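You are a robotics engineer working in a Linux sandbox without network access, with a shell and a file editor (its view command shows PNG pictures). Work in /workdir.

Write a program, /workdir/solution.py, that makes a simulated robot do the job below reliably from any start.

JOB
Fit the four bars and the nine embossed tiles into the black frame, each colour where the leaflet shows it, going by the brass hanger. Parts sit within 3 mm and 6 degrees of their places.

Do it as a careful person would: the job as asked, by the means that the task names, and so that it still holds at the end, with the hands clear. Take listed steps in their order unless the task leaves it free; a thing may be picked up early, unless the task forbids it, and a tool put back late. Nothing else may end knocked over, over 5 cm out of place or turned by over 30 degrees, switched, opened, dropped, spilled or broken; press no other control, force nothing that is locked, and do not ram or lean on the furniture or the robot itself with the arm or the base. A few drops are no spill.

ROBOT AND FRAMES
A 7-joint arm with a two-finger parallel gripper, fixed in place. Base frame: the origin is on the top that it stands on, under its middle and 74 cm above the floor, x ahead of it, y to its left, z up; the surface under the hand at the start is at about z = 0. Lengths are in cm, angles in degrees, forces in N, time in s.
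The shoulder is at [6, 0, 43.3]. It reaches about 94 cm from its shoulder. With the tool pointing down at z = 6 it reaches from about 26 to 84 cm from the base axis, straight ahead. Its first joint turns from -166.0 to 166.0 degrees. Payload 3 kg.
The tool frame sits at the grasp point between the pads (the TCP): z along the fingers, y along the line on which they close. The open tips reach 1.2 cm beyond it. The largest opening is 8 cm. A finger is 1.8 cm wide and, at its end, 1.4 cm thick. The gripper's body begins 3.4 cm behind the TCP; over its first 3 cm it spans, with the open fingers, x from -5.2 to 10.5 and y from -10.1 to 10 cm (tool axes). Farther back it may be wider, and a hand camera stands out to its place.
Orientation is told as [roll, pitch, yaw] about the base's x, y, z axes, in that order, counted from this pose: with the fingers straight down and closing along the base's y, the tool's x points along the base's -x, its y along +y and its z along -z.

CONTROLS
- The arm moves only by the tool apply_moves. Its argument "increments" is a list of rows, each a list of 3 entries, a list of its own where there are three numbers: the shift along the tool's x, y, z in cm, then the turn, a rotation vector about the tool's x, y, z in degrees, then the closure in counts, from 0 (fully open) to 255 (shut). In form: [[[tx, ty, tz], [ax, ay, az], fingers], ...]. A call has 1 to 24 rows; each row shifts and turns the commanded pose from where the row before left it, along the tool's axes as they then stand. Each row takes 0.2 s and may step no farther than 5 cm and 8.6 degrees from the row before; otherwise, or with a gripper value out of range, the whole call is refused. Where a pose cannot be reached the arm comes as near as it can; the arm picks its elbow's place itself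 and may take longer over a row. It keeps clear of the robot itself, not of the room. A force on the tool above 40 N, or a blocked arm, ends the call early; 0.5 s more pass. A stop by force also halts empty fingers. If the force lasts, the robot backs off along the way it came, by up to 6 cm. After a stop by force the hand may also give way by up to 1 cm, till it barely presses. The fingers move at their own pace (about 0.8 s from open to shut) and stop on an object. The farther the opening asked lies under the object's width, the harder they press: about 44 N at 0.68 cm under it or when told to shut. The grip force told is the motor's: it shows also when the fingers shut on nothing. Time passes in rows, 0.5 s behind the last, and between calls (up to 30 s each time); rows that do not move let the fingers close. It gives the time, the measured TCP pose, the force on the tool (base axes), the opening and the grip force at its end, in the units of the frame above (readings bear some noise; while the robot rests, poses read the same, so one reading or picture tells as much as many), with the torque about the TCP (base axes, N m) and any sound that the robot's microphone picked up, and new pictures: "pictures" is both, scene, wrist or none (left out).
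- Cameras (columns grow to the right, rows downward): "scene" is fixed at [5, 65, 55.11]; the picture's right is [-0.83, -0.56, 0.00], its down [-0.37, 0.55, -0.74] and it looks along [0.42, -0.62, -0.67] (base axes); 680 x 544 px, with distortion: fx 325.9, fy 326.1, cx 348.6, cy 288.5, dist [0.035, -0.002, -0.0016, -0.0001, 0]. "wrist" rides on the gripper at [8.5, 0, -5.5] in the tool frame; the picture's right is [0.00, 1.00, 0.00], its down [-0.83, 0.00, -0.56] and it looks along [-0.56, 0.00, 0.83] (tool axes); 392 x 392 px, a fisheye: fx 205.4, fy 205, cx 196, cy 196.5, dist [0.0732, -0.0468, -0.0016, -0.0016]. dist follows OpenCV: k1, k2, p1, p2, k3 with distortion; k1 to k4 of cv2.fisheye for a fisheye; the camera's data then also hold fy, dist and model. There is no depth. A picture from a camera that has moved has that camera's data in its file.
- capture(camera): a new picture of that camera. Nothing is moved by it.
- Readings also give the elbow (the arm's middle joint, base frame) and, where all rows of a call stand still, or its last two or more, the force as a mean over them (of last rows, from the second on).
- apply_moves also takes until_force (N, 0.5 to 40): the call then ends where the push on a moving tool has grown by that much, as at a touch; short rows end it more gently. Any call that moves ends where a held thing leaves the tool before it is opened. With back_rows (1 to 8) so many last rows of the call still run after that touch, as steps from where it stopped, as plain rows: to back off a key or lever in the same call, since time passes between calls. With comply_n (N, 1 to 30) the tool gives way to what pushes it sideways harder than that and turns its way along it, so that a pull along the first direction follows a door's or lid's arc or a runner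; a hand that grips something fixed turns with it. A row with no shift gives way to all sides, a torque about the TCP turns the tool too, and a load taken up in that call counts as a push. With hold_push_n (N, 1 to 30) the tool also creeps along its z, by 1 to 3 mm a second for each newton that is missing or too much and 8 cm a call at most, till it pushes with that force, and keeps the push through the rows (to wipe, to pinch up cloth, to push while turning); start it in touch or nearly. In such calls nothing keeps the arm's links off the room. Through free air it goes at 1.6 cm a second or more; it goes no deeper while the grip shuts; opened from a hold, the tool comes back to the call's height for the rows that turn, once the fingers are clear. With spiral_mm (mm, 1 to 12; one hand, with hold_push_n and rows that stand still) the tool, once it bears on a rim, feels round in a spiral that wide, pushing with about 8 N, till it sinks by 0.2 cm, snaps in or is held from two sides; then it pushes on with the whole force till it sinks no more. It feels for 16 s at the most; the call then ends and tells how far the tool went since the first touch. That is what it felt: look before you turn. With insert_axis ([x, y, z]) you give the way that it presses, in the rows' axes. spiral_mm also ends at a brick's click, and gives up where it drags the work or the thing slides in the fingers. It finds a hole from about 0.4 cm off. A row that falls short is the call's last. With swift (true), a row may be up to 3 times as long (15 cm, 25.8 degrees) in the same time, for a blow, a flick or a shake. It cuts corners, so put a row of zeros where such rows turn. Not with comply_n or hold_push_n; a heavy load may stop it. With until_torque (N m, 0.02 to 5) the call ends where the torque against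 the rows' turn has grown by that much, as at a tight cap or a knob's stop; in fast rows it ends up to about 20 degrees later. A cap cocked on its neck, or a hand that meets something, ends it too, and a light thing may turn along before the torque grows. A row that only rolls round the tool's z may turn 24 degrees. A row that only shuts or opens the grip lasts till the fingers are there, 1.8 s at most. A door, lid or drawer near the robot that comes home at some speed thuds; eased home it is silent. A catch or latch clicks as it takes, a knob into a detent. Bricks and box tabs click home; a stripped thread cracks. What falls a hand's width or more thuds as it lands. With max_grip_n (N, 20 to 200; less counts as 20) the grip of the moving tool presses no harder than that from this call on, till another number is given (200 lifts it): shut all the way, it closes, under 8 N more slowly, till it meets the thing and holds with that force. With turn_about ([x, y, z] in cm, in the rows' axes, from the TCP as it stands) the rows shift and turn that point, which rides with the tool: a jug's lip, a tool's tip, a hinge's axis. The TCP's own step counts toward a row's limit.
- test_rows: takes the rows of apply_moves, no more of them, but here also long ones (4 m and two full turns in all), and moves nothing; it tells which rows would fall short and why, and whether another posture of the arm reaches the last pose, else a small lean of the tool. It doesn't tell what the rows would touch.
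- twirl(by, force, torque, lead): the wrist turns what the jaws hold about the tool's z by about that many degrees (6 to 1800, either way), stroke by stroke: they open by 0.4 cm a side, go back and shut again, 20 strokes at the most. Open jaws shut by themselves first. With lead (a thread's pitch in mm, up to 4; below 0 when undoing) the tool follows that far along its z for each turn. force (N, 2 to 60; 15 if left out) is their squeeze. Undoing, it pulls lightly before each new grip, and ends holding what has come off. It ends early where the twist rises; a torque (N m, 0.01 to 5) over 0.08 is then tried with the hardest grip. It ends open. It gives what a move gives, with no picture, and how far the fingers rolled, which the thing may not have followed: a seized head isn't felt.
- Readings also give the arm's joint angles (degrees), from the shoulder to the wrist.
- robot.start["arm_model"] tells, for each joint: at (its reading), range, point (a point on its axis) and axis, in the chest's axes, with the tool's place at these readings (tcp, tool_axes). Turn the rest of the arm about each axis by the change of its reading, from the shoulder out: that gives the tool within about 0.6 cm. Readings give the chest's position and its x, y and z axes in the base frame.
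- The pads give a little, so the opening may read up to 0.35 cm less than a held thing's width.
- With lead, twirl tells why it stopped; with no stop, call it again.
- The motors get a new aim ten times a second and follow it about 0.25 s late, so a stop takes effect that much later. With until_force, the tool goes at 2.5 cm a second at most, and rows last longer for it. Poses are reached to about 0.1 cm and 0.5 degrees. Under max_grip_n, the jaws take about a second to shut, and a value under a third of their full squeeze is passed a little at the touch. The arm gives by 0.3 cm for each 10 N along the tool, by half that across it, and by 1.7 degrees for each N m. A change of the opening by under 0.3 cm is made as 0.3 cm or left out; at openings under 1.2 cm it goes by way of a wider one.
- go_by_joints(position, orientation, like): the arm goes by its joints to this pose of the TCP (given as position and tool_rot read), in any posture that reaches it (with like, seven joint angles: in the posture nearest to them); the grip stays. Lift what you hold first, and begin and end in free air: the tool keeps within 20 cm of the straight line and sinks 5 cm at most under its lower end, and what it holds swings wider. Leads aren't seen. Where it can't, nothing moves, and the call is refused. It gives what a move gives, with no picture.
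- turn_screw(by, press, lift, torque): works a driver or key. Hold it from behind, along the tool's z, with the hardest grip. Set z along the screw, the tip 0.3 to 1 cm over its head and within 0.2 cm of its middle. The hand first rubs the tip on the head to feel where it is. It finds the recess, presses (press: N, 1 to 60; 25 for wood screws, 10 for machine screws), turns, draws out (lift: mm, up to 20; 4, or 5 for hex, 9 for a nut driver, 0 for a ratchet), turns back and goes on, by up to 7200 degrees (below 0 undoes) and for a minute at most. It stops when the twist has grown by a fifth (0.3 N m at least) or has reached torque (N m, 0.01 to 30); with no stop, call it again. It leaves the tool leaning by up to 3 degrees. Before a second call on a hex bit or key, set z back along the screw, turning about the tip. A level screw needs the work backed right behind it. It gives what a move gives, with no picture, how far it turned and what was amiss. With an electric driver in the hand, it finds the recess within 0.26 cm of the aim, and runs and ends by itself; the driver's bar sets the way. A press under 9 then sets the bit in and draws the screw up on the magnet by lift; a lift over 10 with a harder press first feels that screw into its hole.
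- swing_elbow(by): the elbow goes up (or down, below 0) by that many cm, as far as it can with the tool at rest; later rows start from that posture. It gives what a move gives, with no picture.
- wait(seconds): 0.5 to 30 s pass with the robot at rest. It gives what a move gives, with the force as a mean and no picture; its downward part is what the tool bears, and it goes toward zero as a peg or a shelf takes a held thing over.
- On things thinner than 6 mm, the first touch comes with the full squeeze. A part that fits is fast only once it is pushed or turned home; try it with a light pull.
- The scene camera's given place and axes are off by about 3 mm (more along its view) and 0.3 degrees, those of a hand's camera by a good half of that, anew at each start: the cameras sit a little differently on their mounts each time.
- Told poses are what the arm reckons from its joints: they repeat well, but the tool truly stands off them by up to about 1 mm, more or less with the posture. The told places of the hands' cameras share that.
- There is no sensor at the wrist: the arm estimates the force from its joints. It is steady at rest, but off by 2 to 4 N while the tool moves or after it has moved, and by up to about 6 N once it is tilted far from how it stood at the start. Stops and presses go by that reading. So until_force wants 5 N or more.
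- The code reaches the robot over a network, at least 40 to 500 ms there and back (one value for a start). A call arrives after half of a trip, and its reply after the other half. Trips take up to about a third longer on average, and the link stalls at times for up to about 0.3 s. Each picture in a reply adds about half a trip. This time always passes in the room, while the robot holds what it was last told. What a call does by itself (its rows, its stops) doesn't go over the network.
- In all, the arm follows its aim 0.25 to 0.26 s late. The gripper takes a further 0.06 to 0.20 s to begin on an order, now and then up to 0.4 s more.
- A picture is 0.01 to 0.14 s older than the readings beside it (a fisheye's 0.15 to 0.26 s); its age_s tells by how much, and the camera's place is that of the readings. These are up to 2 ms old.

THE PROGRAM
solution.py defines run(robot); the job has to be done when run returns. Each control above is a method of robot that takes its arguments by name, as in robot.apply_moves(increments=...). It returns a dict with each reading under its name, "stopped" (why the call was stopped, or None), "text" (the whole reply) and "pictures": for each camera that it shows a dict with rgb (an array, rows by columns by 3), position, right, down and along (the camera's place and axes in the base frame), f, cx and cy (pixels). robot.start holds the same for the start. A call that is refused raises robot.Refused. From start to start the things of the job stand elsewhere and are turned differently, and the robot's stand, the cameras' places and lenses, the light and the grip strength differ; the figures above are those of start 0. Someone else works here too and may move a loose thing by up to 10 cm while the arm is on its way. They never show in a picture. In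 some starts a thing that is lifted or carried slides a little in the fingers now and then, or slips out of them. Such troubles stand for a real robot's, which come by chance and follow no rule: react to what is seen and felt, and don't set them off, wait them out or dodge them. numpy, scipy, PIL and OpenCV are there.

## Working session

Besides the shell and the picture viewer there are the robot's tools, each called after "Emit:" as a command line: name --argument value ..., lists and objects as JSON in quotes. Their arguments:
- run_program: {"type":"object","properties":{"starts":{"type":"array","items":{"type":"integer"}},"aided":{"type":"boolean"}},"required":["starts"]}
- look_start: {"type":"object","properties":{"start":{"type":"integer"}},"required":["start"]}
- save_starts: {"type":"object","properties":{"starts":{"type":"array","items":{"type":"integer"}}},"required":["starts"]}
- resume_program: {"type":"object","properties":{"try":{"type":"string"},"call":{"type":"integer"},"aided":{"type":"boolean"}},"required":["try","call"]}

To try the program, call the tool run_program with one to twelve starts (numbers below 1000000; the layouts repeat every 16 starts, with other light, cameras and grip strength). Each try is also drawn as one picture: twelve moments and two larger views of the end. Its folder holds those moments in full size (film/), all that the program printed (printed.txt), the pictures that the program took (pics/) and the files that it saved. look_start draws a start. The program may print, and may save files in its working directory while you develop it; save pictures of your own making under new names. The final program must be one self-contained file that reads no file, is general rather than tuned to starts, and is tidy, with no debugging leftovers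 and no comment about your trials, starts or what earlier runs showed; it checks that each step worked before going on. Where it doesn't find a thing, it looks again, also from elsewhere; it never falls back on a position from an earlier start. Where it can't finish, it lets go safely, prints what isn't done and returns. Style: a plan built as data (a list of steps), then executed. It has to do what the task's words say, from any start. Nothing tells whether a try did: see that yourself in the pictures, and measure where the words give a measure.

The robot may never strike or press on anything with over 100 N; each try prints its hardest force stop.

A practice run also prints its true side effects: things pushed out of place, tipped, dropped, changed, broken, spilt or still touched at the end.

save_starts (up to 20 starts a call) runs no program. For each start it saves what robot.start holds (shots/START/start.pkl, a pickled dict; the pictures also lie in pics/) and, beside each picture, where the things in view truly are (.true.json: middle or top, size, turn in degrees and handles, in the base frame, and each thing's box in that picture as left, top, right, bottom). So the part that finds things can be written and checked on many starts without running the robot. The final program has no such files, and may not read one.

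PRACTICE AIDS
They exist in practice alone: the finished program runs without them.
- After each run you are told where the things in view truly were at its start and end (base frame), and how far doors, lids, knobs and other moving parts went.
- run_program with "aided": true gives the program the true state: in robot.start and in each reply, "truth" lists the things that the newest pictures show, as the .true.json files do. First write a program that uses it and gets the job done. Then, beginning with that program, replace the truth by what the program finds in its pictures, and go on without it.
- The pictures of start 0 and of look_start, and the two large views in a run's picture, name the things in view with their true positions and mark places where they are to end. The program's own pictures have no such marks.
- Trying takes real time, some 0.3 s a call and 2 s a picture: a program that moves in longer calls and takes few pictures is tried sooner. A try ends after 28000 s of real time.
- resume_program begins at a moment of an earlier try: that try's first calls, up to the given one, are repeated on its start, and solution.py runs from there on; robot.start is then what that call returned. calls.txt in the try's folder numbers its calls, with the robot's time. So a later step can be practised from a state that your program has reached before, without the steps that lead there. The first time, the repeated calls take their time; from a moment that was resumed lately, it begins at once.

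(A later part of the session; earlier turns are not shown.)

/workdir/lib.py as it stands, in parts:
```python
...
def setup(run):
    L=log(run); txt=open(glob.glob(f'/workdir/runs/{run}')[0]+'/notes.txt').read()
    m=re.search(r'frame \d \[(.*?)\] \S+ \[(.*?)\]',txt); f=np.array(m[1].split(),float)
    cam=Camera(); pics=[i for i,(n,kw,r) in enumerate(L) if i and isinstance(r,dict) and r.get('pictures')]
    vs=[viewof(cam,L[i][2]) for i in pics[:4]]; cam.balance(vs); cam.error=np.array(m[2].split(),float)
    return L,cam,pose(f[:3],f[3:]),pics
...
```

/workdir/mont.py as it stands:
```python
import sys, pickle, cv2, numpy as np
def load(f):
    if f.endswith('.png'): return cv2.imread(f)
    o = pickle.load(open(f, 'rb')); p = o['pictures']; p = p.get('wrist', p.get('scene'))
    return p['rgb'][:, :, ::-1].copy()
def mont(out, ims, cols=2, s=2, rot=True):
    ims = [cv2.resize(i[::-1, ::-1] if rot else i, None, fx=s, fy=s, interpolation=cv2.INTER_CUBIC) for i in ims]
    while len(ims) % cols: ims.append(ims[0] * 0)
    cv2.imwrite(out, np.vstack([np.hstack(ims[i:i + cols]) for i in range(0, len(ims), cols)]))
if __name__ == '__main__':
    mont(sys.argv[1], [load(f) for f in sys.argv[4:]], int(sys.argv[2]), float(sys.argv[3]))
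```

```bash
cd /workdir; cat src/e_job.py src/f_plan.py src/g_run.py; cat build.sh; cat src/dev_*.py dev_*.py 2>/dev/null
```

```text
# ---------------------------------------------------------------- skills

FRAME_SPREAD = (1, 1, 0.03, 0.1, 0.1, 5)      # how far a pose may be off: x, y, z, then the turns about them
LOOSE_SPREAD = {TILE: (0.5, 0.5, 0.4, 7, 7, 12), DARK_BAR: (1, 0.4, 0.3, 2, 3, 3), PALE_BAR: (1, 0.4, 0.3, 2, 3, 3)}
HELD_SPREAD = (0.5, 0.05, 0.3, 0.7, 5, 0.5)
SEATED_SPREAD = (0.15, 0.15, 0.3, 3, 3, 2)


class Job:
    def __init__(self, robot):
        self.arm, self.camera, self.bench = Arm(robot), Camera(), Bench()
        self.held = self.grip = None
        self.overview = []
        self.surveys = 0

    # ------------------------------------------------------------ getting about

    @property
    def hand(self):
        return (self.held.width, self.held, self.grip) if self.held else (max(self.arm.opening, self.arm.asked),)

    def go(self, *stops, **options):
        if not self.arm.move(*stops, **options):
            raise Failed(self.arm.reading["stopped"] or "the arm fell short")

    def look(self, *stops):
        self.go(*stops, rest=3, picture=True)
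        return View(self.camera, self.arm.reading["pictures"]["wrist"], self.arm.tool, self.arm.opening)

    def route(self, goal):
        for stops in itertools.islice(self.bench.routes(self.arm.aim, goal, *self.hand), 4):
            if self.arm.reaches(stops):
                return stops
        return None

    def route_or_unfold(self, goal):
        stops = self.route(goal)
        if stops is None:
            self.unfold()
            stops = self.route(goal)
        if stops is None:
            raise Failed("no clear way for the hand")
        return stops

    def unfold(self):
        """Goes up into free air and straightens the arm's posture there."""
        y = np.clip(self.arm.aim[1, 3], -12, 50)
        x = SHOULDER[0] + np.sqrt(max(33 ** 2 - y ** 2, 24 ** 2))
        for yaw in (yaw_and_lean(self.arm.aim)[0], 60, 0):
            stops = self.route(tool_pose((x, y, 18), yaw))
            if stops:
                self.go(*stops)
                break
        if self.arm.tool[2, 3] > 15:
            self.arm.unfold()
        note("unfolded", np.round(self.arm.reading["joint angles"]))  # dev

    def back_off(self):
        """Lets go and draws the hand up."""
        if self.arm.asked == 0:
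            self.arm.grip(max(self.arm.opening, self.held.width if self.held else 0) + 0.7)
        self.held = self.grip = None
        self.arm.move(backed(self.arm.aim, max(7 - self.arm.aim[2, 3], 0)), step=2)

    # ------------------------------------------------------------ looking

    def survey(self):
        """Pictures of the whole table from above; each survey takes them from other places than the last."""
        shift, yaw = ((0, 0), (-7, 20), (7, -20))[self.surveys % 3]
        self.surveys += 1
        places = [tool_pose((x, y + shift, 25), yaw, 12) for x, y in ((35, -10), (35, 12), (32, 34), (28, 56))]
        if self.arm.aim[1, 3] > 23:
            places.reverse()
        self.arm.asked = self.arm.asked if self.held else FULL_OPENING
        if self.bench.leaflet.pose is None:
            self.go(raised(self.arm.aim, max(29 - self.arm.aim[2, 3], 1)))
            self.overview = [self.look(place) for place in places]
        else:
            self.overview = [self.look(*self.route_or_unfold(place)) for place in places]

    def find_frame(self):
        """Finds the frame in the survey, then studies it from all round for its hanger and the camera's error."""
        frame = self.bench.frame
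        fits = [fit_edges(FRAME, guess, self.overview, guess, FRAME_SPREAD, self.seated_on(guess), (5, 3, 2))
                for _, guess in sweep(frame, self.overview, self.bench.open_ground)[:3]]
        T, support = max(fits, key=lambda fit: fit[1], default=(None, 0))
        if support < 0.55:
            raise Failed("the frame is not in sight")
        T = T if frame.pose is None else frame.turned_like(T, frame.pose)
        self.bench.put_frame(T)
        views = []
        for yaw in azimuth(T) + np.array([-70, 5, 80, 155]):
            stops = self.route(tool_pose((*T[:2, 3], 11), yaw) @ pose((-2.5, 0, 0)))
            if stops:
                views.append(self.look(*stops))
        if len(views) < 2:
            raise Failed("the frame can't be seen from all round")
        T, support = fit_edges(FRAME, T, views, pose(T[:3, 3] * (1, 1, 0), (0, 0, heading(T))), FRAME_SPREAD,
                               self.bench.solids(frame), (8, 5, 3, 2, 1.5), (0.2,) * 3 + (0.25,) * 3)
        turn = hanger_turn(T, views)
        note("frame", len(views), offsets(T), support, self.camera.error)  # dev
        if support < 0.7 or turn is None:
            raise Failed("the frame's hanger is not in sight")
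        self.bench.put_frame(T @ turn)

    def seated_on(self, T):
        return [(part.shape, T @ part.slot) for part in self.bench.parts if part.slot is not None]

    def find_parts(self):
        """Finds the loose parts in the survey."""
        loose = [part for part in self.bench.parts if part.slot is None]
        for part in loose:
            part.pose = None
        rough = {}
        for part in sorted(loose, key=lambda part: part.kind not in HUES):
            if part.kind not in rough:
                rough[part.kind] = sweep(part, self.overview, self.bench.open_ground)
            core = grid(np.linspace(-0.7, 0.7, 9) * part.shape.high[0], [0]).reshape(-1, 3)

            def vacant(T):
                return np.mean([self.bench.gap(point[None]) > 0 for point in carry(T, core)]) > 0.6

            found = []
            for contrast, guess in itertools.islice((entry for entry in rough[part.kind] if vacant(entry[1])), 4):
                T, grade = refine(part, self.overview, guess, LOOSE_SPREAD[part.shape], self.bench.solids())
                if vacant(T) and contrast * grade > (0.1 if part.shape is TILE else 0.06):
                    found.append((contrast * grade, T))
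            part.pose = max(found, key=lambda entry: entry[0], default=(0, None))[1]
            note(part.name, part.pose is not None and offsets(part.pose), np.array([f[0] for f in found]))  # dev

    def read_leaflet(self):
        T = self.bench.leaflet.pose
        for ahead, aside, pitch in ((-6, -15, -10), (-8, -12, 0), (-4, -18, -15)):
            stops = self.route(levelled(T) @ tool_pose((ahead, aside, 17.5), 0, pitch))
            layout = stops and read_leaflet(T, self.look(*stops))
            if layout:
                return layout
        raise Failed("the leaflet can't be read")

    def see_frame(self, view):
        """Brings the frame's pose up to date from a close picture."""
        frame = self.bench.frame
        solids = self.bench.solids(frame)
        flat = pose(frame.pose[:3, 3] * (1, 1, 0), (0, 0, heading(frame.pose)))
        T, support = fit_edges(FRAME, flat, [view], flat, FRAME_SPREAD, solids, (5, 3, 2, 1.5))
        note("  frame", offsets(inverse(frame.pose) @ T), support)  # dev
        if support < 0.55:
            raise Failed("the frame is not where it was")
        self.bench.put_frame(T)

    def see_grip(self, view):
        """Measures how the part lies in the fingers."""
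        part = self.held
        T, grade = refine(part, [view], view.tool @ self.grip, HELD_SPREAD, self.bench.solids(part))
        note("  grip", offsets(inverse(view.tool @ self.grip) @ T), grade)  # dev
        if grade < 0.12:
            raise Failed(f"the {part.name} is not seen in the fingers")
        part.pose, self.grip = T, inverse(view.tool) @ T

    # ------------------------------------------------------------ handling

    def choose(self, part, goals):
        """The best way to bring a part to one of the goals that the arm can follow, or None."""
        ways = transfers(self.bench, part, goals, self.arm.aim, self.arm.opening)
        return next((way for way, stops in itertools.islice(ways, 25) if self.arm.reaches(stops)), None)

    def pick(self, part, way):
        arm = self.arm
        arm.asked = way.opening
        view = self.look(*way.approach)
        T, grade = refine(part, [view], way.source, np.multiply(LOOSE_SPREAD[part.shape], 0.6), self.bench.solids(part))
        note("  seen", offsets(inverse(way.source) @ T), grade, np.round(arm.reading["joint angles"]))  # dev
        if grade < 0.2 or apart(T, way.source) > 1.2:
            raise Failed(f"the {part.name} is not where it was")
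        part.pose = T
        for level in part.shape.high[2] + np.array([0, BOARD]):
            if tilt(T) < (4.5 if part.shape is TILE else 2) and abs(T[2, 3] - level) < 0.3:
                flat = moved_to(levelled(T), z=level)
                part.pose, _ = fit_edges(part.shape, flat, [view], flat, (1, 1, 0.01, 0.01, 0.01, 3), self.bench.solids(part))
        grasp = part.pose @ way.hold
        self.go(backed(grasp, 3.5))
        self.go(grasp, step=0.5, until_force=8)
        arm.grip(0)
        if abs(arm.opening - part.width + 0.1) > 0.35:
            raise Failed(f"the fingers missed the {part.name}")
        self.held, self.grip, part.pose = part, way.grip, None
        self.go(lifted(part, arm.aim, way.grip), step=1.5)

    def insert(self, slot):
        """Eases the held part into its place in the frame and lets go."""
        arm, part, bench = self.arm, self.held, self.bench
        aside = pose((2.2 if part.shape is DARK_BAR else 0, 0, 0))      # so that its end shows against the floor
        for attempt in range(5):
            view = self.look(*self.route_or_unfold(hovering(part, bench.frame.pose @ slot @ aside, self.grip)))
            self.see_grip(view)
            self.see_frame(view)
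            goal = bench.frame.pose @ slot
            drop = lowest_drop(bench, part, goal, self.grip)
            if drop is None:
                raise Failed(f"the {part.name} lies askew in the fingers")
            if self.ease_in(goal, drop, attempt):
                arm.grip(release_opening(part))
                self.held = self.grip = None
                part.slot, part.pose = slot, goal
                return
            self.go(raised(arm.aim, 1.5), step=0.7)
        raise Failed(f"the {part.name} does not go in")

    def ease_in(self, goal, drop, attempt):
        """One try to get the held part down to where it is let go; each try leads with another corner."""
        arm, part = self.arm, self.held
        push = np.array([1, 1]) * (-1 if part.shape is TILE else 1)
        corners = sorted(itertools.product((1, -1), repeat=2), key=lambda corner: -push @ goal[:2, :2] @ corner)
        for corner in corners[attempt // 2:] + corners[:attempt // 2]:
            stops = [T @ inverse(self.grip) for T in entry(part, goal, corner)]
            stops = [moved_to(stops[0], z=arm.aim[2, 3] + 0.2), *stops]
            if self.bench.clear([arm.aim, *stops], part.width, part, margin=0.05) and arm.reaches(stops):
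                break
        else:
            stops = [raised(goal, RIM - FLOOR + height) @ inverse(self.grip) for height in (1, 0.3)]
        self.go(*stops[:2], step=1)
        for stop in stops[2:]:
            ok = arm.move(stop, step=0.15, turn=3, until_force=12)  # dev
            note("    e", ok, offsets(inverse(stop) @ arm.tool), np.array(arm.reading["wrist_force"]), np.array(arm.reading["moment"]))  # dev
            if not ok:  # dev
                return False
        bottom = moved_to(stops[-1], z=(raised(goal, drop) @ inverse(self.grip))[2, 3])
        for sway in (0, 1):
            if sway:
                arm.move(*[raised(arm.aim, -0.12) @ pose((x, 0, 0)) for x in (0, -0.12, 0.12, -0.2, 0.2, 0)], step=0.05)
            went_in = arm.move(bottom, step=0.15, until_force=5)
            left = arm.tool[2, 3] - bottom[2, 3]
            note("  in", corner, went_in, drop, left, np.array(arm.reading["wrist_force"]))  # dev
            if left < (0.15 if part.shape is TILE else 0.3):
                return True
        return False

    def set_down(self, goal):
        """Puts the held part down on a free spot."""
        part = self.held
        self.go(*self.route_or_unfold(hovering(part, goal, self.grip)))
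        self.arm.move(raised(goal, -0.3) @ inverse(self.grip), step=0.3, until_force=6)
        part.pose = self.arm.tool @ self.grip
        self.back_off()

    def seating(self, part, view):
        """How a fitted part lies against its place: the six offsets, or None where it is not seen there."""
        place = self.bench.frame.pose @ part.slot
        T, support = fit_edges(part.shape, place, [view], place, SEATED_SPREAD, self.bench.solids(part), (4, 3, 2, 1.5))
        note("  seat", part.name, offsets(inverse(place) @ T), support)  # dev
        return offsets(inverse(place) @ T) if support > 0.5 else None

    def fit(self, step):
        """Does one step of the plan."""
        bench = self.bench
        parts = [part for part in bench.parts if part.kind == step.kind and part.slot is None and part.pose is not None]
        if not parts:
            raise Failed(f"no {step.kind} part is in sight")
        part = min(parts, key=lambda part: apart(part.pose, bench.frame.pose))
        way = self.choose(part, [bench.frame.pose @ step.slot])
        if way is None:
            aside = self.choose(part, bench.free_spots(part, self.overview)[:9:4])
            if aside is None:
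                raise Failed(f"no way to take the {part.name}")
            note("staging", offsets(aside.hold @ TOOL_DOWN), aside.goal[:3, 3])  # dev
            self.pick(part, aside)
            self.set_down(aside.goal)
            way = self.choose(part, [bench.frame.pose @ step.slot])
            if way is None:
                raise Failed(f"no way to fit the {part.name}")
        note(part.name, offsets(way.hold @ TOOL_DOWN), way.opening, way.drop, self.arm.reading["time_s"])  # dev
        self.pick(part, way)
        self.insert(inverse(bench.frame.pose) @ way.goal)
        view = self.look(raised(self.arm.aim, 5.5))
        self.see_frame(view)
        self.seating(part, view)

# ---------------------------------------------------------------- the plan

@dataclass
class Step:
    """Fit a part of this kind at this pose in the frame's axes, whose x points to the hanger."""
    kind: str
    slot: np.ndarray


def make_plan(colours, pale_towards_hanger):
    """The leaflet's order: dark bars, pale bars, then the tiles row by row from the hanger's side."""
    yaw = 0 if pale_towards_hanger else 90
    bars = [Step(kind, spin(turn) @ pose((0, side * PITCH / 2, FLOOR + 0.6)))
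            for kind, turn in (("dark", yaw - 90), ("pale", yaw)) for side in (1, -1)]
    tiles = [Step(colours[row, column], pose((PITCH * row, PITCH * column, FLOOR + 1.1)))
             for row in (1, 0, -1) for column in (1, -1, 0)]
    return bars + tiles


def run(robot):
    job = Job(robot)
    job.survey()
    job.camera.balance(job.overview)
    job.bench.leaflet.pose = find_leaflet(job.bench.leaflet, job.overview)
    job.find_frame()
    job.find_parts()
    plan = make_plan(*job.read_leaflet())
    for step in plan:
        for attempt in range(3):
            try:
                job.fit(step)
                break
            except Failed as trouble:
                print("FAILED", step.kind, trouble)
                if job.held:
                    return
                job.back_off()
                job.survey()
                job.find_parts()
    job.back_off()
#!/bin/bash
cd /workdir
if [ "$1" = final ]; then cat src/*.py | grep -v '# dev$' > solution.py; else cat src/*.py dev_head.py dev_tail.py > solution.py; fi
python3 -m py_compile solution.py && wc -l solution.py
def note(*a):
    import numpy as np
    with np.printoptions(precision=2, suppress=True, linewidth=200):
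        print('   ', *[round(float(x), 2) if isinstance(x, (float, np.floating)) else x for x in a])


class _Log:
    def __init__(s, robot):
        s._r = robot; s.start = robot.start; s.Refused = robot.Refused; s.log = [('start', {}, robot.start)]
    def __getattr__(s, name):
        f = getattr(s._r, name)
        def call(**kw):
            try:
                out = f(**kw)
            except s.Refused as e:
                s.log.append((name, kw, 'refused ' + str(e))); print('      !!', len(s.log) - 1, name, 'refused', e); raise
            s.log.append((name, kw, out))
            extra = [l for l in out['text'].split('\n') if l.split(':')[0] not in ('time_s', 'position', 'tool_rot', 'wrist_force', 'moment', 'opening', 'gripper_force', 'joint angles', 'elbow', 'chest position', 'chest axes', 'every row is in reach', 'taken', 'mean force', "joints allow a turn about the tool's z of")]
            if extra: print('      ##', len(s.log) - 1, name, ' | '.join(extra)[:130])
            return out
        return call
_run = run
def run(robot):
    import pickle, sys, traceback, builtins
    log = _Log(robot); lines = []; g = globals()
    def _print(*a):
        lines.append(f'{len(log.log) - 1:4d} ' + ' '.join(str(x) for x in a))
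    g['print'] = _print
    try:
        _run(log)
    except Exception:
        _print('CRASH', traceback.format_exc())
    finally:
        pickle.dump(log.log, open('log.pkl', 'wb')); open('notes.txt', 'w').write('\n'.join(lines) + '\n')
        builtins.print('\n'.join(l[:150] if 'CRASH' not in l else l[-700:] for l in lines if l[5] != ' ')[-900:])
```

```bash
cd /workdir; cat src/b_vision.py; cat lib.py lg.py ml.py t6.py
```

```text
# ---------------------------------------------------------------- pictures

HUES = {"red": (0, 0.5), "orange": (26, 0.66), "yellow": (50, 0.6), "green": (106, 0.4), "teal": (182, 0.42),
        "blue": (227, 0.42), "purple": (270, 0.33), "pink": (327, 0.28)}     # hue, least saturation
COLOURS = [*HUES, "silver"]


def above(values, level, softness):
    return np.clip(0.5 + (values - level) / (2 * softness), 0, 1)


def blur(image, width):
    return cv2.GaussianBlur(image, (0, 0), width)


def sample(image, pixels):
    """The image's values at any stack of (column, row) places."""
    pixels = np.asarray(pixels, np.float32)
    flat = np.resize(pixels, (-(-pixels.size // 2048), 1024, 2))
    values = cv2.remap(image, flat, None, cv2.INTER_LINEAR).reshape((-1,) + image.shape[2:])
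    return values[:pixels.size // 2].reshape(pixels.shape[:-1] + image.shape[2:])


def grid(xs, ys, z=0.0):
    return np.stack(np.broadcast_arrays(np.asarray(xs)[:, None], np.asarray(ys)[None], z), -1)


class Camera:
    """What is learnt about the hand camera in a run: its colour cast and the error of its told place."""

    def __init__(self):
        self.white = np.ones(3, np.float32)
        self.error = np.zeros(6)

    def balance(self, views):
        """Takes the brightest neutral area, the leaflet's paper, for white."""
        pixels = np.concatenate([view.raw[view.clear > 0] for view in views])
        least = pixels.min(1)
        self.white = np.median(pixels[least >= np.percentile(least, 98.5)], 0)


class View:
    """One fisheye picture of the hand camera."""

    def __init__(self, camera, picture, tool, opening):
        self.camera, self.tool = camera, tool
        self.raw = picture["rgb"].astype(np.float32) / 255
        self.linear = self.raw ** 1.8
        self.told = pose(picture["position"])
        axes = np.transpose([picture[name] for name in ("right", "down", "along")])
        self.told[:3, :3] = Rotation.from_matrix(axes).as_matrix()
        self.focal = np.array([picture["f"], picture["fy"]])
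        self.middle = np.array([picture["cx"], picture["cy"]])
        self.angles = np.linspace(0, 1.3, 600)
        self.radii = self.angles * np.polyval([*picture["dist"][3::-1], 1], self.angles ** 2)
        self.clear = self.free_pixels(opening)
        self.maps = {}

    @property
    def pose(self):
        return self.told @ pose(*self.camera.error.reshape(2, 3))

    def project(self, points, camera_pose=None):
        T = self.pose if camera_pose is None else camera_pose
        seen = (points - T[:3, 3]) @ T[:3, :3]
        aside = np.hypot(seen[..., 0], seen[..., 1]) + 1e-9
        radius = np.interp(np.arctan2(aside, seen[..., 2]), self.angles, self.radii, right=9)
        return seen[..., :2] * (radius / aside)[..., None] * self.focal + self.middle

    def rays(self, pixels):
        aside = (pixels - self.middle) / self.focal
        angle = np.interp(np.linalg.norm(aside, axis=-1, keepdims=True), self.radii, self.angles)
        return np.concatenate([unit(aside) * np.sin(angle), np.cos(angle)], -1) @ self.pose[:3, :3].T

    def cast(self, solids, pixels):
        """For each pixel: how far off the nearest of the (shape, pose) solids is, and which face of which."""
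        rays, eye = self.rays(pixels).reshape(-1, 3), self.pose[:3, 3]
        depth, face = np.full(len(rays), np.inf), np.full(len(rays), -1.0)
        for number, (shape, T) in enumerate(solids, 1):
            far, which = shape.cast((eye - T[:3, 3]) @ T[:3, :3], rays @ T[:3, :3])
            face = np.where(far < depth, 10000 * number + which, face)
            depth = np.minimum(far, depth)
        return depth.reshape(pixels.shape[:-1]), face.reshape(pixels.shape[:-1])

    def free_pixels(self, opening):
        """1 where the picture shows the room, 0 on the hand and outside the lens's circle."""
        rows, columns = self.raw.shape[:2]
        pixels = grid(np.arange(0.5, rows, 2), np.arange(0.5, columns, 2))[..., 1::-1]
        hand = [(HAND, self.tool)] + [(FINGER, T) for T in finger_poses(self.tool, opening)]
        free = np.isinf(self.cast(hand, pixels)[0]) & (np.linalg.norm((pixels - self.middle) / self.focal, axis=-1) < 1.03)
        free = cv2.resize(free.astype(np.float32), (columns, rows), interpolation=cv2.INTER_NEAREST)
        return cv2.erode(free, np.ones((5, 5)), borderValue=0)

    def shows(self, pixels):
        return sample(self.clear, pixels) > 0.99

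    def likeness(self, kind):
        """For each pixel, from 0 to 1: how much it looks like that kind of thing."""
        if kind not in self.maps:
            rgb = blur(self.raw, 0.7) / self.camera.white
            hue, saturation, value = cv2.split(cv2.cvtColor(rgb, cv2.COLOR_RGB2HSV))
            if kind in HUES:
                middle, least = HUES[kind]
                like = above(-np.abs(wrap(hue - middle)), -13 if middle < 60 else -22, 4) * above(saturation, least, 0.06)
            elif kind == "silver":
                grain = blur(np.abs(np.log((value + 0.05) / (blur(value, 2) + 0.05))), 2.5)
                like = above(-saturation, -0.14, 0.04) * above(value, 0.33, 0.08) * (0.4 + 0.6 * above(grain, 0.025, 0.012))
            elif kind == "paper":
                like = above(-saturation, -0.1, 0.05) * above(value, 0.6, 0.1)
            elif kind == "wood":
                like = above(-np.abs(hue - 35), -16, 4) * above(saturation, 0.16, 0.04)
            elif kind == "pale":
                like = above(np.log(rgb[..., 0] + rgb[..., 1] + 0.1), 0.4, 0.5)
            else:
                like = above(-np.log(value + 0.05), 0.7, 0.6)
            self.maps[kind] = like.astype(np.float32)
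        return self.maps[kind]


# ---------------------------------------------------------------- finding things

def sweep(thing, views, searched):
    """Contrasts and rough poses of a thing that lies flat, best first, from a top view of the searched ground."""
    cell, shape = 0.25, thing.shape
    origin, level, period, step = {FRAME: (0, 1.5, 90, 3), TILE: (BOARD + 1.1, 0, 90, 15),
                                   DARK_BAR: (BOARD + 0.6, -0.1, 180, 3), PALE_BAR: (BOARD + 0.6, 0.1, 180, 3)}[shape]
    ground = grid(np.arange(5, 66, cell), np.arange(-42, 88, cell), origin + level)
    total, weights = 0, 1e-9
    for view in views:
        pixels = view.project(ground)
        weight = view.shows(pixels) * (20 / np.linalg.norm(ground - view.pose[:3, 3], axis=-1)) ** 8
        total, weights = total + weight * sample(view.likeness(thing.kind), pixels), weights + weight
    top_view = (total / weights).astype(np.float32)
    span = np.arange(-13, 13.1, cell)
    scores = []
    for yaw in range(0, period, step):
        points = carry(spin(-yaw), grid(span, span, level).reshape(-1, 3))
        gap = shape.distance(points)
        beside = (gap > 0.5) & (gap < 1.4)
        inside, left, right = [cv2.filter2D(top_view, -1, (mask / mask.sum()).reshape(len(span), -1))
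                               for mask in (gap < 0, beside & (points[:, 1] > 0), beside & (points[:, 1] < 0))]
        scores.append(inside - np.maximum(left, right))
    best, yaws = np.max(scores, 0), np.argmax(scores, 0) * step
    best[(cv2.erode(weights, np.ones((9, 9))) < 1e-4) | ~searched(ground)] = 0
    peaks = np.argwhere((best > 0.08) & (best == cv2.dilate(best, np.ones((11, 11)))))
    return [(best[i, j], pose((*ground[i, j, :2], origin), (0, 0, yaws[i, j])))
            for i, j in sorted(peaks, key=lambda peak: -best[*peak])]


def outline_match(thing, poses, views, width):
    """For a stack of poses: the contrast across the thing's outline, and the share of the outline in sight."""
    shape = thing.shape
    pick = slice(None, None, -(-len(shape.points) // 160))
    points, normals = shape.points[pick], [normal[pick] for normal in shape.normals]
    inner, outer = [carry(poses, points + side * width * sum(normals)) for side in (-1, 1)]
    total = seen = outline = 0
    for view in views:
        eye = carry(inverse(poses), view.pose[None, :3, 3])
        first, second = [((eye - points) * normal).sum(-1) > 0 for normal in normals]
        pixels = view.project(inner), view.project(outer)
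        counted = (first != second) & view.shows(pixels[0]) & view.shows(pixels[1])
        likes, colours = [[sample(image, p) for p in pixels] for image in (view.likeness(thing.kind), view.raw)]
        step = np.minimum(np.linalg.norm(colours[0] - colours[1], axis=-1), 0.25)
        total += ((np.minimum(likes[0] - likes[1], 0.6) + 1.6 * step) * counted).sum(-1)
        seen, outline = seen + counted.sum(-1), outline + (first != second).sum(-1)
    return total / (seen + 0.1 * outline), seen / outline


def search(thing, views, guess, spread, widths=(0.55, 0.45, 0.35, 0.3, 0.25, 0.2, 0.15, 0.12), count=400):
    """The pose near a guess whose outline suits the pictures best, by ever narrower random trials."""
    random = np.random.default_rng(0)
    spread = np.asarray(spread, float)
    middle, scatter = np.zeros(6), np.eye(6)
    for width in widths:
        trials = random.multivariate_normal(middle, scatter, count)
        poses = guess @ pose((trials * spread)[:, :3], (trials * spread)[:, 3:])
        merit = outline_match(thing, poses, views, width)[0] - 0.004 * (trials ** 2).sum(1)
        best = trials[np.argsort(-merit)[:30]]
        middle, scatter = best.mean(0), 1.3 * np.cov(best.T) + 0.002 * np.eye(6)
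    return guess @ pose(*(middle * spread).reshape(2, 3))


def edge_marks(shape, T, view, solids, reach):
    """Edge samples that show free of other edges: their numbers, where the picture has them, and their normals."""
    points = carry(T, shape.points)
    pixels = view.project(points)
    ahead = unit(view.project(points + 0.01 * shape.tangents @ T[:3, :3].T) - pixels)
    across = ahead[:, ::-1] * (1, -1)
    numbers = np.flatnonzero(view.shows(pixels + 2 * across) & view.shows(pixels - 2 * across))
    if not len(numbers):
        return numbers, pixels[numbers], across[numbers], np.zeros(0)
    probes = pixels[numbers, None] + across[numbers, None] * np.array([-3, -0.05, 0.05, 3])[:, None]
    depth, face = view.cast([(shape, T)] + solids, probes)
    in_front = np.abs(depth[:, 1:3].min(1) - np.linalg.norm(points[numbers] - view.pose[:3, 3], axis=1)) < 0.4
    own = np.round(face / 10000) == 1
    face = np.where((own[:, 1] != own[:, 2])[:, None] & own, 0, face)
    numbers = numbers[in_front & (face[:, 0] == face[:, 1]) & (face[:, 1] != face[:, 2]) & (face[:, 2] == face[:, 3])]
    pixels, ahead, across = pixels[numbers], ahead[numbers], across[numbers]
    if not len(numbers):
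        return numbers, pixels, across, np.zeros(0)
    steps = np.arange(-reach - 1.5, reach + 1.6, 0.5)
    lines = pixels[:, None] + steps[:, None] * across[:, None]
    profile = np.mean([sample(view.linear, lines + shift * ahead[:, None]) for shift in (-2, -1, 0, 1, 2)], 0)
    slope = np.linalg.norm(profile[:, 4:] - profile[:, :-4], axis=-1)
    steps, rows = steps[2:-2], np.arange(len(numbers))
    peaks = (slope[:, 1:-1] >= slope[:, :-2]) & (slope[:, 1:-1] > slope[:, 2:])
    at = 1 + (peaks * slope[:, 1:-1] * np.exp(-(steps[1:-1] / reach) ** 2)).argmax(1)
    before, peak, after = slope[rows, at - 1], slope[rows, at], slope[rows, at + 1]
    shift = steps[at] + 0.25 * np.clip((after - before) / np.maximum(2 * peak - before - after, 1e-6), -1, 1)
    strength = peaks.any(1) * np.clip(peak / (np.linalg.norm(profile[rows, at + 2], axis=-1) + 0.05) / 0.4, 0, 1)
    return numbers, pixels + shift[:, None] * across, across, strength


def fit_edges(shape, start, views, prior, spread, solids=(), reaches=(4, 2.5, 2, 1.5), camera_spread=None):
    """Moves a pose, and if asked the camera's error too, till the shape's edges lie on those in the pictures.

    Gives the pose and the share of the edge samples that found an edge close by."""
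    camera = views[0].camera
    values = offsets(inverse(prior) @ start)
    if camera_spread:
        values, spread = np.r_[values, camera.error], [*spread, *camera_spread]

    def misses(values):
        T = prior @ pose(values[:3], values[3:6])
        if camera_spread:
            camera.error = values[6:]
        return np.concatenate([((view.project(carry(T, shape.points[numbers])) - found) * across).sum(1)
                               for view, (numbers, found, across, _) in zip(views, marks)])

    for reach in reaches:
        T = prior @ pose(values[:3], values[3:6])
        marks = [edge_marks(shape, T, view, list(solids), reach) for view in views]
        strength = np.concatenate([mark[3] for mark in marks])
        miss = misses(values)
        slopes = np.array([(misses(values + step) - miss) / 0.01 for step in 0.01 * np.diag(spread)])
        change = np.zeros(len(values))
        for leeway in np.geomspace(reach, reach / 5, 8):
            weighted = slopes * strength ** 2 / (1 + ((miss + change @ slopes) / leeway) ** 2)
            change = -np.linalg.solve(weighted @ slopes.T + 0.5 * np.eye(len(values)),
                                      weighted @ miss + 0.5 * values / spread)
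        values = values + change * spread
        miss = misses(values)
    return prior @ pose(values[:3], values[3:6]), np.sum((np.abs(miss) < 0.8) & (strength > 0.25)) / (len(miss) + 5)


def refine(thing, views, guess, spread, solids):
    """A thing's pose near a guess, and a grade from 0 to 1 for how well the pictures bear it out."""
    T, support = fit_edges(thing.shape, search(thing, views, guess, spread), views, guess, spread, solids, (2.5, 2, 1.5))
    return T, support * outline_match(thing, T[None], views, 0.2)[0][0]


def hanger_turn(T, views, scale=1.0, height=0.5):
    """The quarter turn that points the x axis of a frame at T to its hanger, or None where that is not plain."""
    angles = np.radians(np.arange(-100, 101, 10))
    ring = 0.55 * np.stack([np.cos(angles), np.sin(angles), 0 * angles], -1)
    rings = scale * (ring + grid([9.55], [0, -1.9, 1.9], height)[0, :, None])
    scores = []
    for side in range(4):
        contrasts = []
        for view in views:
            pixels = view.project(carry(T @ spin(90 * side), rings))
            colours = np.log(sample(view.raw, pixels) + 0.05)
            _, green, blue = (colours[0] - colours[1:]).T
            if view.shows(pixels).all():
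                contrasts.append(np.percentile((green - blue + 0.5 * np.abs(green)).min(1), 40))
        scores.append(np.mean(contrasts) if contrasts else 0)
    second, best = np.sort(scores)[-2:]
    note("hanger", np.array(scores))  # dev
    return spin(90 * np.argmax(scores)) if best > max(0.055, 2 * second) else None


def find_leaflet(leaflet, views):
    feet = pose(grid(np.arange(36, 64), np.arange(-15, 60, 1.5), 0.5).reshape(-1, 3))
    best, guess = 0, None
    for yaw in range(-20, 21, 4):
        poses = feet @ spin(yaw) @ pose(turn=(0, LEAFLET_LEAN, 0))
        merits = np.prod(outline_match(leaflet, poses, views, 0.8), 0)
        if merits.max() > best:
            best, guess = merits.max(), poses[merits.argmax()]
    if guess is None:
        return None
    spread = (0.7, 1.5, 0.3, 1, 2, 2)
    T, support = fit_edges(LEAFLET, search(leaflet, views, guess, spread), views, guess, spread)
    note("leaflet", offsets(T), support)  # dev
    return T if support > 0.6 else None


def read_leaflet(T, view):
    """From the drawing "from above": the colour of each cell, and whether the pale bars run towards the hanger."""
    scale = 0.506
    span = np.linspace(-8.2, 8.2, 21)
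    sides = np.concatenate([carry(spin(90 * side), grid([8.2, 9.6], span)) for side in range(4)], 1)
    corner = grid(np.arange(4, 9, 0.1), np.arange(-18, -12, 0.1)).reshape(-1, 3)
    drawings = T @ pose(turn=(0, -90, 0)) @ pose(corner)
    wall, paper = [sample(view.likeness("dark"), view.project(carry(drawings, scale * line))).mean(1) for line in sides]
    drawing = drawings[np.argmax(wall - paper)]
    turn = hanger_turn(drawing, [view], scale, 0)
    if turn is None or not view.shows(view.project(carry(drawing, scale * sides))).all():
        return None

    def looks(kind, points):
        return sample(view.likeness(kind), view.project(carry(drawing @ turn, scale * points))).mean()

    cells = list(itertools.product((1, 0, -1), repeat=2))
    patch = np.linspace(-1.2, 1.2, 7)
    likes = np.array([[looks(colour, grid(PITCH * row + patch, PITCH * column + patch)) for colour in COLOURS]
                      for row, column in cells])
    chosen = linear_sum_assignment(likes, maximize=True)
    stripes = grid(span * 0.8, [-PITCH / 2, PITCH / 2])
    note("cells", likes[chosen], looks("pale", stripes), looks("pale", stripes[..., [1, 0, 2]]))  # dev
    if np.sort(likes[chosen])[1] < 0.3:
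        return None
    return ({cells[cell]: COLOURS[colour] for cell, colour in zip(*chosen)},
            looks("pale", stripes) > looks("pale", stripes[..., [1, 0, 2]]))
import pickle, glob, sys, time
import numpy as np
exec(open('/workdir/dev_head.py').read()); exec(''.join(open(f).read() for f in sorted(glob.glob('/workdir/src/*.py'))))
np.set_printoptions(precision=2, suppress=True, linewidth=200)
def log(r): return pickle.load(open(glob.glob(f'/workdir/runs/{r}')[0]+'/log.pkl','rb'))
def toolof(r):
    T = pose(r["position"]); T[:3, :3] = Rotation.from_euler("xyz", r["tool_rot"], degrees=True).as_matrix(); return T @ TOOL_DOWN
def viewof(cam, r): return View(cam, r['pictures']['wrist'], toolof(r), r['opening'])
def tile_images(ims, cols, out):
    ims=list(ims)
    while len(ims)%cols: ims.append(ims[0]*0)
    cv2.imwrite(out, np.vstack([np.hstack(ims[i:i+cols]) for i in range(0,len(ims),cols)]))
def u8(a):
    a=(np.clip(a,0,1)*255).astype(np.uint8)
    return np.dstack([a]*3) if a.ndim==2 else a[:,:,::-1].copy()
def draw(view, solids, scale=2, crop=None):
    im=cv2.resize(u8(view.raw),None,fx=scale,fy=scale,interpolation=cv2.INTER_CUBIC)
    for k,(sh,T) in enumerate(solids):
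        n,f,a,st=edge_marks(sh,T,view,[s for j,s in enumerate(solids) if j!=k],1.5)
        for p in view.project(carry(T,sh.points[n])):
            x,y=((p+.5)*scale).astype(int)
            im[max(y-1,0):y+1,max(x-1,0):x+1]=(0,255,0)
    if crop is not None:
        x0,y0,w,h=[int(c*scale) for c in crop]; im=im[y0:y0+h,x0:x0+w]
    return im[::-1,::-1]
def truths(L, calls):
    T=[]
    for i in calls:
        for t in L[i][2].get('truth',[]):
            if t not in T: T.append(t)
    return T
import json
COL=dict(zip(itertools.product((1,0,-1),repeat=2),'red blue yellow green silver pink purple orange teal'.split()))
def true_bench(s):
    TR=[]
    for f in glob.glob(f'/workdir/shots/{s}/pics/*scene*.true.json'):
        j=json.load(open(f)); TR+= j if isinstance(j,list) else j.get('things',j.get('truth'))
    b=Bench()
    for t in TR:
        n=t['name']; c=np.array(t['centre'])
        if n=='tile frame': T=pose(c*(1,1,0),(0,0,t['yaw']+90)); b.frame.pose=T@pose((-.65,0,0))
        elif 'leaflet' in n: b.leaflet.pose=pose(c*(1,1,0),(0,0,t['yaw']+90))@pose((-9.65,0,.55),(0,29.4,0))
        elif 'board' not in n:
            p=next((p for p in b.parts if p.pose is None and n.startswith(p.kind)),None)
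            if p: p.pose=pose(c,(0,0,t['yaw']))
    return b
import re
def setup(run):
    L=log(run); txt=open(glob.glob(f'/workdir/runs/{run}')[0]+'/notes.txt').read()
    m=re.search(r'frame \d \[(.*?)\] \S+ \[(.*?)\]',txt); f=np.array(m[1].split(),float)
    cam=Camera(); pics=[i for i,(n,kw,r) in enumerate(L) if i and isinstance(r,dict) and r.get('pictures')]
    vs=[viewof(cam,L[i][2]) for i in pics[:4]]; cam.balance(vs); cam.error=np.array(m[2].split(),float)
    return L,cam,pose(f[:3],f[3:]),pics
def tpose(t): return pose(t['centre'],(0,0,t['yaw']))
from lib import *
L=log(sys.argv[1])
for i in range(int(sys.argv[2]),int(sys.argv[3])+1):
    n,kw,r=L[i]
    if n=='test_rows' or isinstance(r,str): continue
    print(i,n[:5],len(kw.get('increments',[])),r['time_s'],r['position'],r['tool_rot'],'F',r['wrist_force'],'M',r['moment'],r['opening'],r['gripper_force'],(r['stopped'] or '')[:25],'P' if r.get('pictures') else '')
import sys, pickle, numpy as np
from mont import mont
# ml.py out cols scale run:call,call ...
ims=[]
for a in sys.argv[4:]:
    r,c=a.split(':'); L=pickle.load(open(f'runs/{r}/log.pkl','rb'))
    for i in c.split(','):
        p=L[int(i)][2]['pictures']; p=p.get('wrist',p.get('scene')); ims.append(p['rgb'][:,:,::-1].copy())
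mont(sys.argv[1],ims,int(sys.argv[2]),float(sys.argv[3]))
from lib import *
for s in map(int,sys.argv[1:]):
    b=true_bench(s); start=tool_pose((33,15,8)); out=[]; t0=time.time()
    for st in make_plan(COL,True):
        p=next((p for p in b.parts if p.kind==st.kind and p.slot is None and p.pose is not None),None)
        if p is None: out.append(st.kind[:3]+' ?'); continue
        r=next(transfers(b,p,[b.frame.pose@st.slot],start,4.7),None)
        if r is None: out.append(f'{st.kind[:3]} NONE {p.pose[:2,3]}')
        else:
            w=r[0]; o=offsets(w.hold@TOOL_DOWN); start=raised(r[1][-1],5); tip=(w.hold@pose((0,0,1.2)))[:3,3]
            if abs(o[3:]).max()>1 or abs(tip[0])>.1 or w.opening<p.width+1: out.append(f'{st.kind[:3]} r{o[3]:.0f} p{o[4]:.0f} x{tip[0]:.1f} o{w.opening:.1f} d{w.drop}')
        p.slot=st.slot; b.put_frame(b.frame.pose)
    print(s,f'{time.time()-t0:.0f}s',' | '.join(out))
```

```bash
cd /workdir; ls runs/011_start0 runs/011_start0/film | head -50; sed -n '200,260p' runs/011_start0/notes.txt; python3 lg.py 011_start0 121 140; cat runs/011_start0/printed.txt | tail -40
```

```text
runs/011_start0:
calls.txt
film
film.png
log.pkl
notes.txt
pics
printed.txt
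solution.py

runs/011_start0/film:
00_0s.png
01_28s.png
02_61s.png
03_86s.png
04_109s.png
05_138s.png
06_166s.png
07_208s.png
08_258s.png
09_321s.png
10_399s.png
11_496s.png
 294     silver tile [ 37.98   3.72   1.82   0.19 -10.39   2.88] [0.17]
 295     silver tile [0.  0.  1.6 0.  0.  0. ] 5.4 0.9 475.7
 296       seen [-0.25 -0.02  0.09  1.28 12.22 -0.54] 0.26 [-93. -44. 129. 157. 122.  30. -79.]
 303       grip [ 0.21  0.04  0.01 -0.04  7.23 -0.1 ] 0.23
 303       frame [-0.02  0.07 -0.   -0.08  0.04  0.02] 0.93
 303 FAILED silver the silver tile lies askew in the fingers
121 apply 14 200.8 [31.56, -22.25, 8.35] [13.4, 10.6, -30.6] F [0.9, 0.4, 0.0] M [-0.33, 0.07, 0.12] 5.41 0.0  P
122 apply 1 201.8 [31.78, -21.55, 5.66] [13.1, 13.1, -29.7] F [0.1, -0.7, 0.0] M [0.02, -0.13, -0.05] 5.41 0.1  
123 apply 7 203.8 [31.52, -20.53, 2.45] [13.0, 13.0, -29.7] F [-0.4, -0.4, 0.5] M [0.05, 0.03, 0.2] 5.41 0.0  
124 apply 1 205.5 [31.51, -20.52, 2.44] [13.0, 13.0, -29.7] F [-0.4, -0.6, 0.2] M [0.09, 0.03, 0.2] 3.93 44.0  
125 apply 2 206.5 [31.51, -20.53, 2.44] [13.0, 13.0, -29.7] F [-0.5, -0.4, 0.7] M [0.06, 0.03, 0.2] 3.93 44.1  
126 apply 4 207.9 [31.86, -21.92, 6.79] [13.0, 13.0, -29.7] F [0.1, 0.2, -1.7] M [-0.02, 0.14, -0.19] 3.93 44.2  
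128 apply 11 210.9 [36.84, 13.01, 6.02] [0.0, 0.1, 1.5] F [-1.3, 1.1, 0.4] M [-0.17, -0.31, 0.03] 3.93 43.6  P
130 apply 3 212.5 [36.41, 12.91, 4.7] [5.6, -4.6, 1.2] F [-0.2, 1.0, 1.3] M [-0.12, -0.12, 0.05] 3.93 43.7  
131 apply 4 213.9 [36.39, 12.9, 4.2] [5.6, -4.5, 1.2] F [-0.1, 0.5, 0.9] M [-0.1, -0.1, 0.15] 3.93 44.2  
132 apply 3 215.1 [36.03, 12.93, 4.17] [5.6, -4.5, 1.2] F [0.1, 0.9, 1.3] M [-0.04, 0.04, 0.1] 3.93 43.9  
133 apply 2 216.1 [36.25, 12.96, 4.08] [5.4, 0.4, 1.2] F [-0.4, 0.2, 1.0] M [-0.09, -0.08, 0.05] 3.93 43.9  
134 apply 3 217.3 [36.25, 12.6, 4.06] [5.4, 0.4, 1.2] F [-1.0, 1.2, -0.1] M [-0.21, 0.01, 0.04] 3.93 43.9  
135 apply 2 218.3 [36.22, 12.7, 3.75] [0.6, 0.5, 1.1] F [0.2, 0.3, 0.8] M [-0.25, -0.03, 0.1] 3.93 44.1  
136 apply 4 219.4 [36.21, 12.7, 3.74] [0.6, 0.6, 1.2] F [-0.2, -0.4, 1.7] M [-0.18, 0.01, 0.02] 3.93 43.7 stopped in row 3: the for 
137 apply 24 224.8 [36.22, 12.76, 3.74] [0.6, 0.5, 1.2] F [0.6, -0.7, 4.0] M [-0.09, -0.02, -0.02] 3.93 43.7  
138 apply 6 226.6 [36.24, 12.76, 3.74] [0.6, 0.7, 1.2] F [-2.3, -0.1, 4.7] M [-0.16, -0.01, 0.01] 3.93 43.6  
139 apply 3 227.6 [36.22, 12.76, 3.74] [0.6, 0.6, 1.2] F [-1.1, -0.2, 2.5] M [-0.1, -0.1, 0.05] 3.93 44.2 stopped in row 2: the for 
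140 apply 3 228.8 [36.17, 12.76, 5.23] [0.6, 0.5, 1.2] F [-1.3, 1.2, 0.1] M [-0.15, -0.05, 0.05] 3.93 44.2  
 256 FAILED pink the arm fell short
 270 FAILED pink the arm fell short
 284 FAILED pink the arm fell short
 303 FAILED silver the silver tile lies askew in the fingers
```

```bash
cd /workdir; export OMP_NUM_THREADS=1; cat > t7.py <<'EOF'
from lib import *
L,cam,F,pics=setup('011_start0')
for i in (101,108,121,128,142,156,170,184,198,200,207,221,232,234,241,296,303):
    r=L[i][2]
    nm={101:'red',108:'red',200:'blue',207:'blue',221:'blue',232:'blue',234:'green',241:'green',296:'silver',303:'silver'}.get(i,'yellow')
    t=[t for t in r['truth'] if t['name'].startswith(nm)]
    print(i,nm,r['position'],r['tool_rot'],t)
EOF
python3 t7.py
```

```text
101 red [40.54, -5.15, 8.77] [-2.0, -0.8, -34.4] [{'name': 'red embossed tile', 'centre': [40.5, -5.4, 1.9], 'size': [4.0, 4.0, 2.2], 'yaw': 147.0, 'tilt': 0, 'foot_top_z': [0.8, 3.0]}]
108 red [36.6, 23.97, 6.0] [0.2, 0.1, 1.7] [{'name': 'red embossed tile', 'centre': [36.6, 24.0, 5.1], 'size': [4.0, 4.0, 2.2], 'yaw': -178.0, 'tilt': 0, 'foot_top_z': [4.0, 6.3]}]
121 yellow [31.56, -22.25, 8.35] [13.4, 10.6, -30.6] [{'name': 'yellow embossed tile', 'centre': [31.4, -20.2, 1.8], 'size': [4.0, 4.0, 2.2], 'yaw': -121.0, 'tilt': 16, 'foot_top_z': [-0.1, 3.6]}]
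128 yellow [36.84, 13.01, 6.02] [0.0, 0.1, 1.5] [{'name': 'yellow embossed tile', 'centre': [36.7, 13.0, 5.3], 'size': [4.0, 4.0, 2.2], 'yaw': -88.0, 'tilt': 5, 'foot_top_z': [4.0, 6.6]}]
142 yellow [36.35, 12.95, 6.31] [0.2, 0.3, 1.2] [{'name': 'yellow embossed tile', 'centre': [36.2, 13.0, 5.6], 'size': [4.0, 4.0, 2.2], 'yaw': -88.0, 'tilt': 5, 'foot_top_z': [4.3, 6.9]}]
156 yellow [36.37, 13.08, 6.42] [0.3, 1.8, 1.2] [{'name': 'yellow embossed tile', 'centre': [36.2, 13.1, 5.7], 'size': [4.0, 4.0, 2.2], 'yaw': -88.0, 'tilt': 3, 'foot_top_z': [4.5, 6.9]}]
170 yellow [36.37, 12.98, 6.44] [0.3, 1.9, 1.2] [{'name': 'yellow embossed tile', 'centre': [36.2, 13.0, 5.8], 'size': [4.0, 4.0, 2.2], 'yaw': -88.0, 'tilt': 3, 'foot_top_z': [4.6, 7.0]}]
184 yellow [36.39, 13.03, 6.4] [0.2, 1.9, 0.9] [{'name': 'yellow embossed tile', 'centre': [36.3, 13.1, 5.7], 'size': [4.0, 4.0, 2.2], 'yaw': -89.0, 'tilt': 3, 'foot_top_z': [4.5, 6.9]}]
198 yellow [36.61, 12.89, 8.83] [-0.1, 2.3, 0.7] [{'name': 'yellow embossed tile', 'centre': [36.5, 12.9, 1.7], 'size': [4.0, 4.0, 2.2], 'yaw': -89.0, 'tilt': 0, 'foot_top_z': [0.6, 2.8]}]
200 blue [28.05, 2.21, 8.74] [-2.6, -3.1, 2.5] [{'name': 'blue embossed tile', 'centre': [28.5, 1.8, 1.9], 'size': [4.0, 4.0, 2.2], 'yaw': -88.0, 'tilt': 0, 'foot_top_z': [0.8, 3.0]}]
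207 blue [36.53, 18.24, 6.12] [0.1, -0.1, 90.6] [{'name': 'blue embossed tile', 'centre': [36.5, 18.3, 5.0], 'size': [4.0, 4.0, 2.2], 'yaw': 1.0, 'tilt': 0, 'foot_top_z': [3.9, 6.1]}]
221 blue [36.57, 17.9, 6.33] [0.5, -2.0, 91.3] [{'name': 'blue embossed tile', 'centre': [36.5, 18.0, 5.2], 'size': [4.0, 4.0, 2.2], 'yaw': 1.0, 'tilt': 2, 'foot_top_z': [4.1, 6.4]}]
232 blue [36.34, 17.82, 8.89] [0.1, -0.7, 91.3] [{'name': 'blue embossed tile', 'centre': [36.3, 17.9, 1.7], 'size': [4.0, 4.0, 2.2], 'yaw': 0.0, 'tilt': 0, 'foot_top_z': [0.6, 2.8]}]
234 green [24.04, -13.3, 8.71] [-1.6, 21.4, 1.2] [{'name': 'green embossed tile', 'centre': [21.4, -13.6, 1.9], 'size': [4.0, 4.0, 2.2], 'yaw': -88.0, 'tilt': 0, 'foot_top_z': [0.8, 3.0]}]
241 green [31.37, 23.44, 6.3] [-0.2, 20.3, 0.7] [{'name': 'green embossed tile', 'centre': [30.6, 23.4, 5.4], 'size': [4.0, 4.0, 2.2], 'yaw': -90.0, 'tilt': 3, 'foot_top_z': [4.2, 6.6]}]
296 silver [36.64, 3.58, 9.42] [-0.2, -10.7, 2.8] [{'name': 'silver embossed tile', 'centre': [37.5, 3.6, 1.9], 'size': [4.0, 4.0, 2.2], 'yaw': -177.0, 'tilt': 0, 'foot_top_z': [0.8, 3.0]}]
303 silver [30.94, 17.85, 6.73] [0.2, -0.2, 0.8] [{'name': 'silver embossed tile', 'centre': [31.0, 17.8, 5.1], 'size': [4.0, 4.0, 2.2], 'yaw': -179.0, 'tilt': 0, 'foot_top_z': [4.0, 6.2]}]
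```

```bash
cd /workdir; python3 ml.py m.png 3 1.5 011_start0:108,121,128,207,221,303
```

```text
(no output)
```

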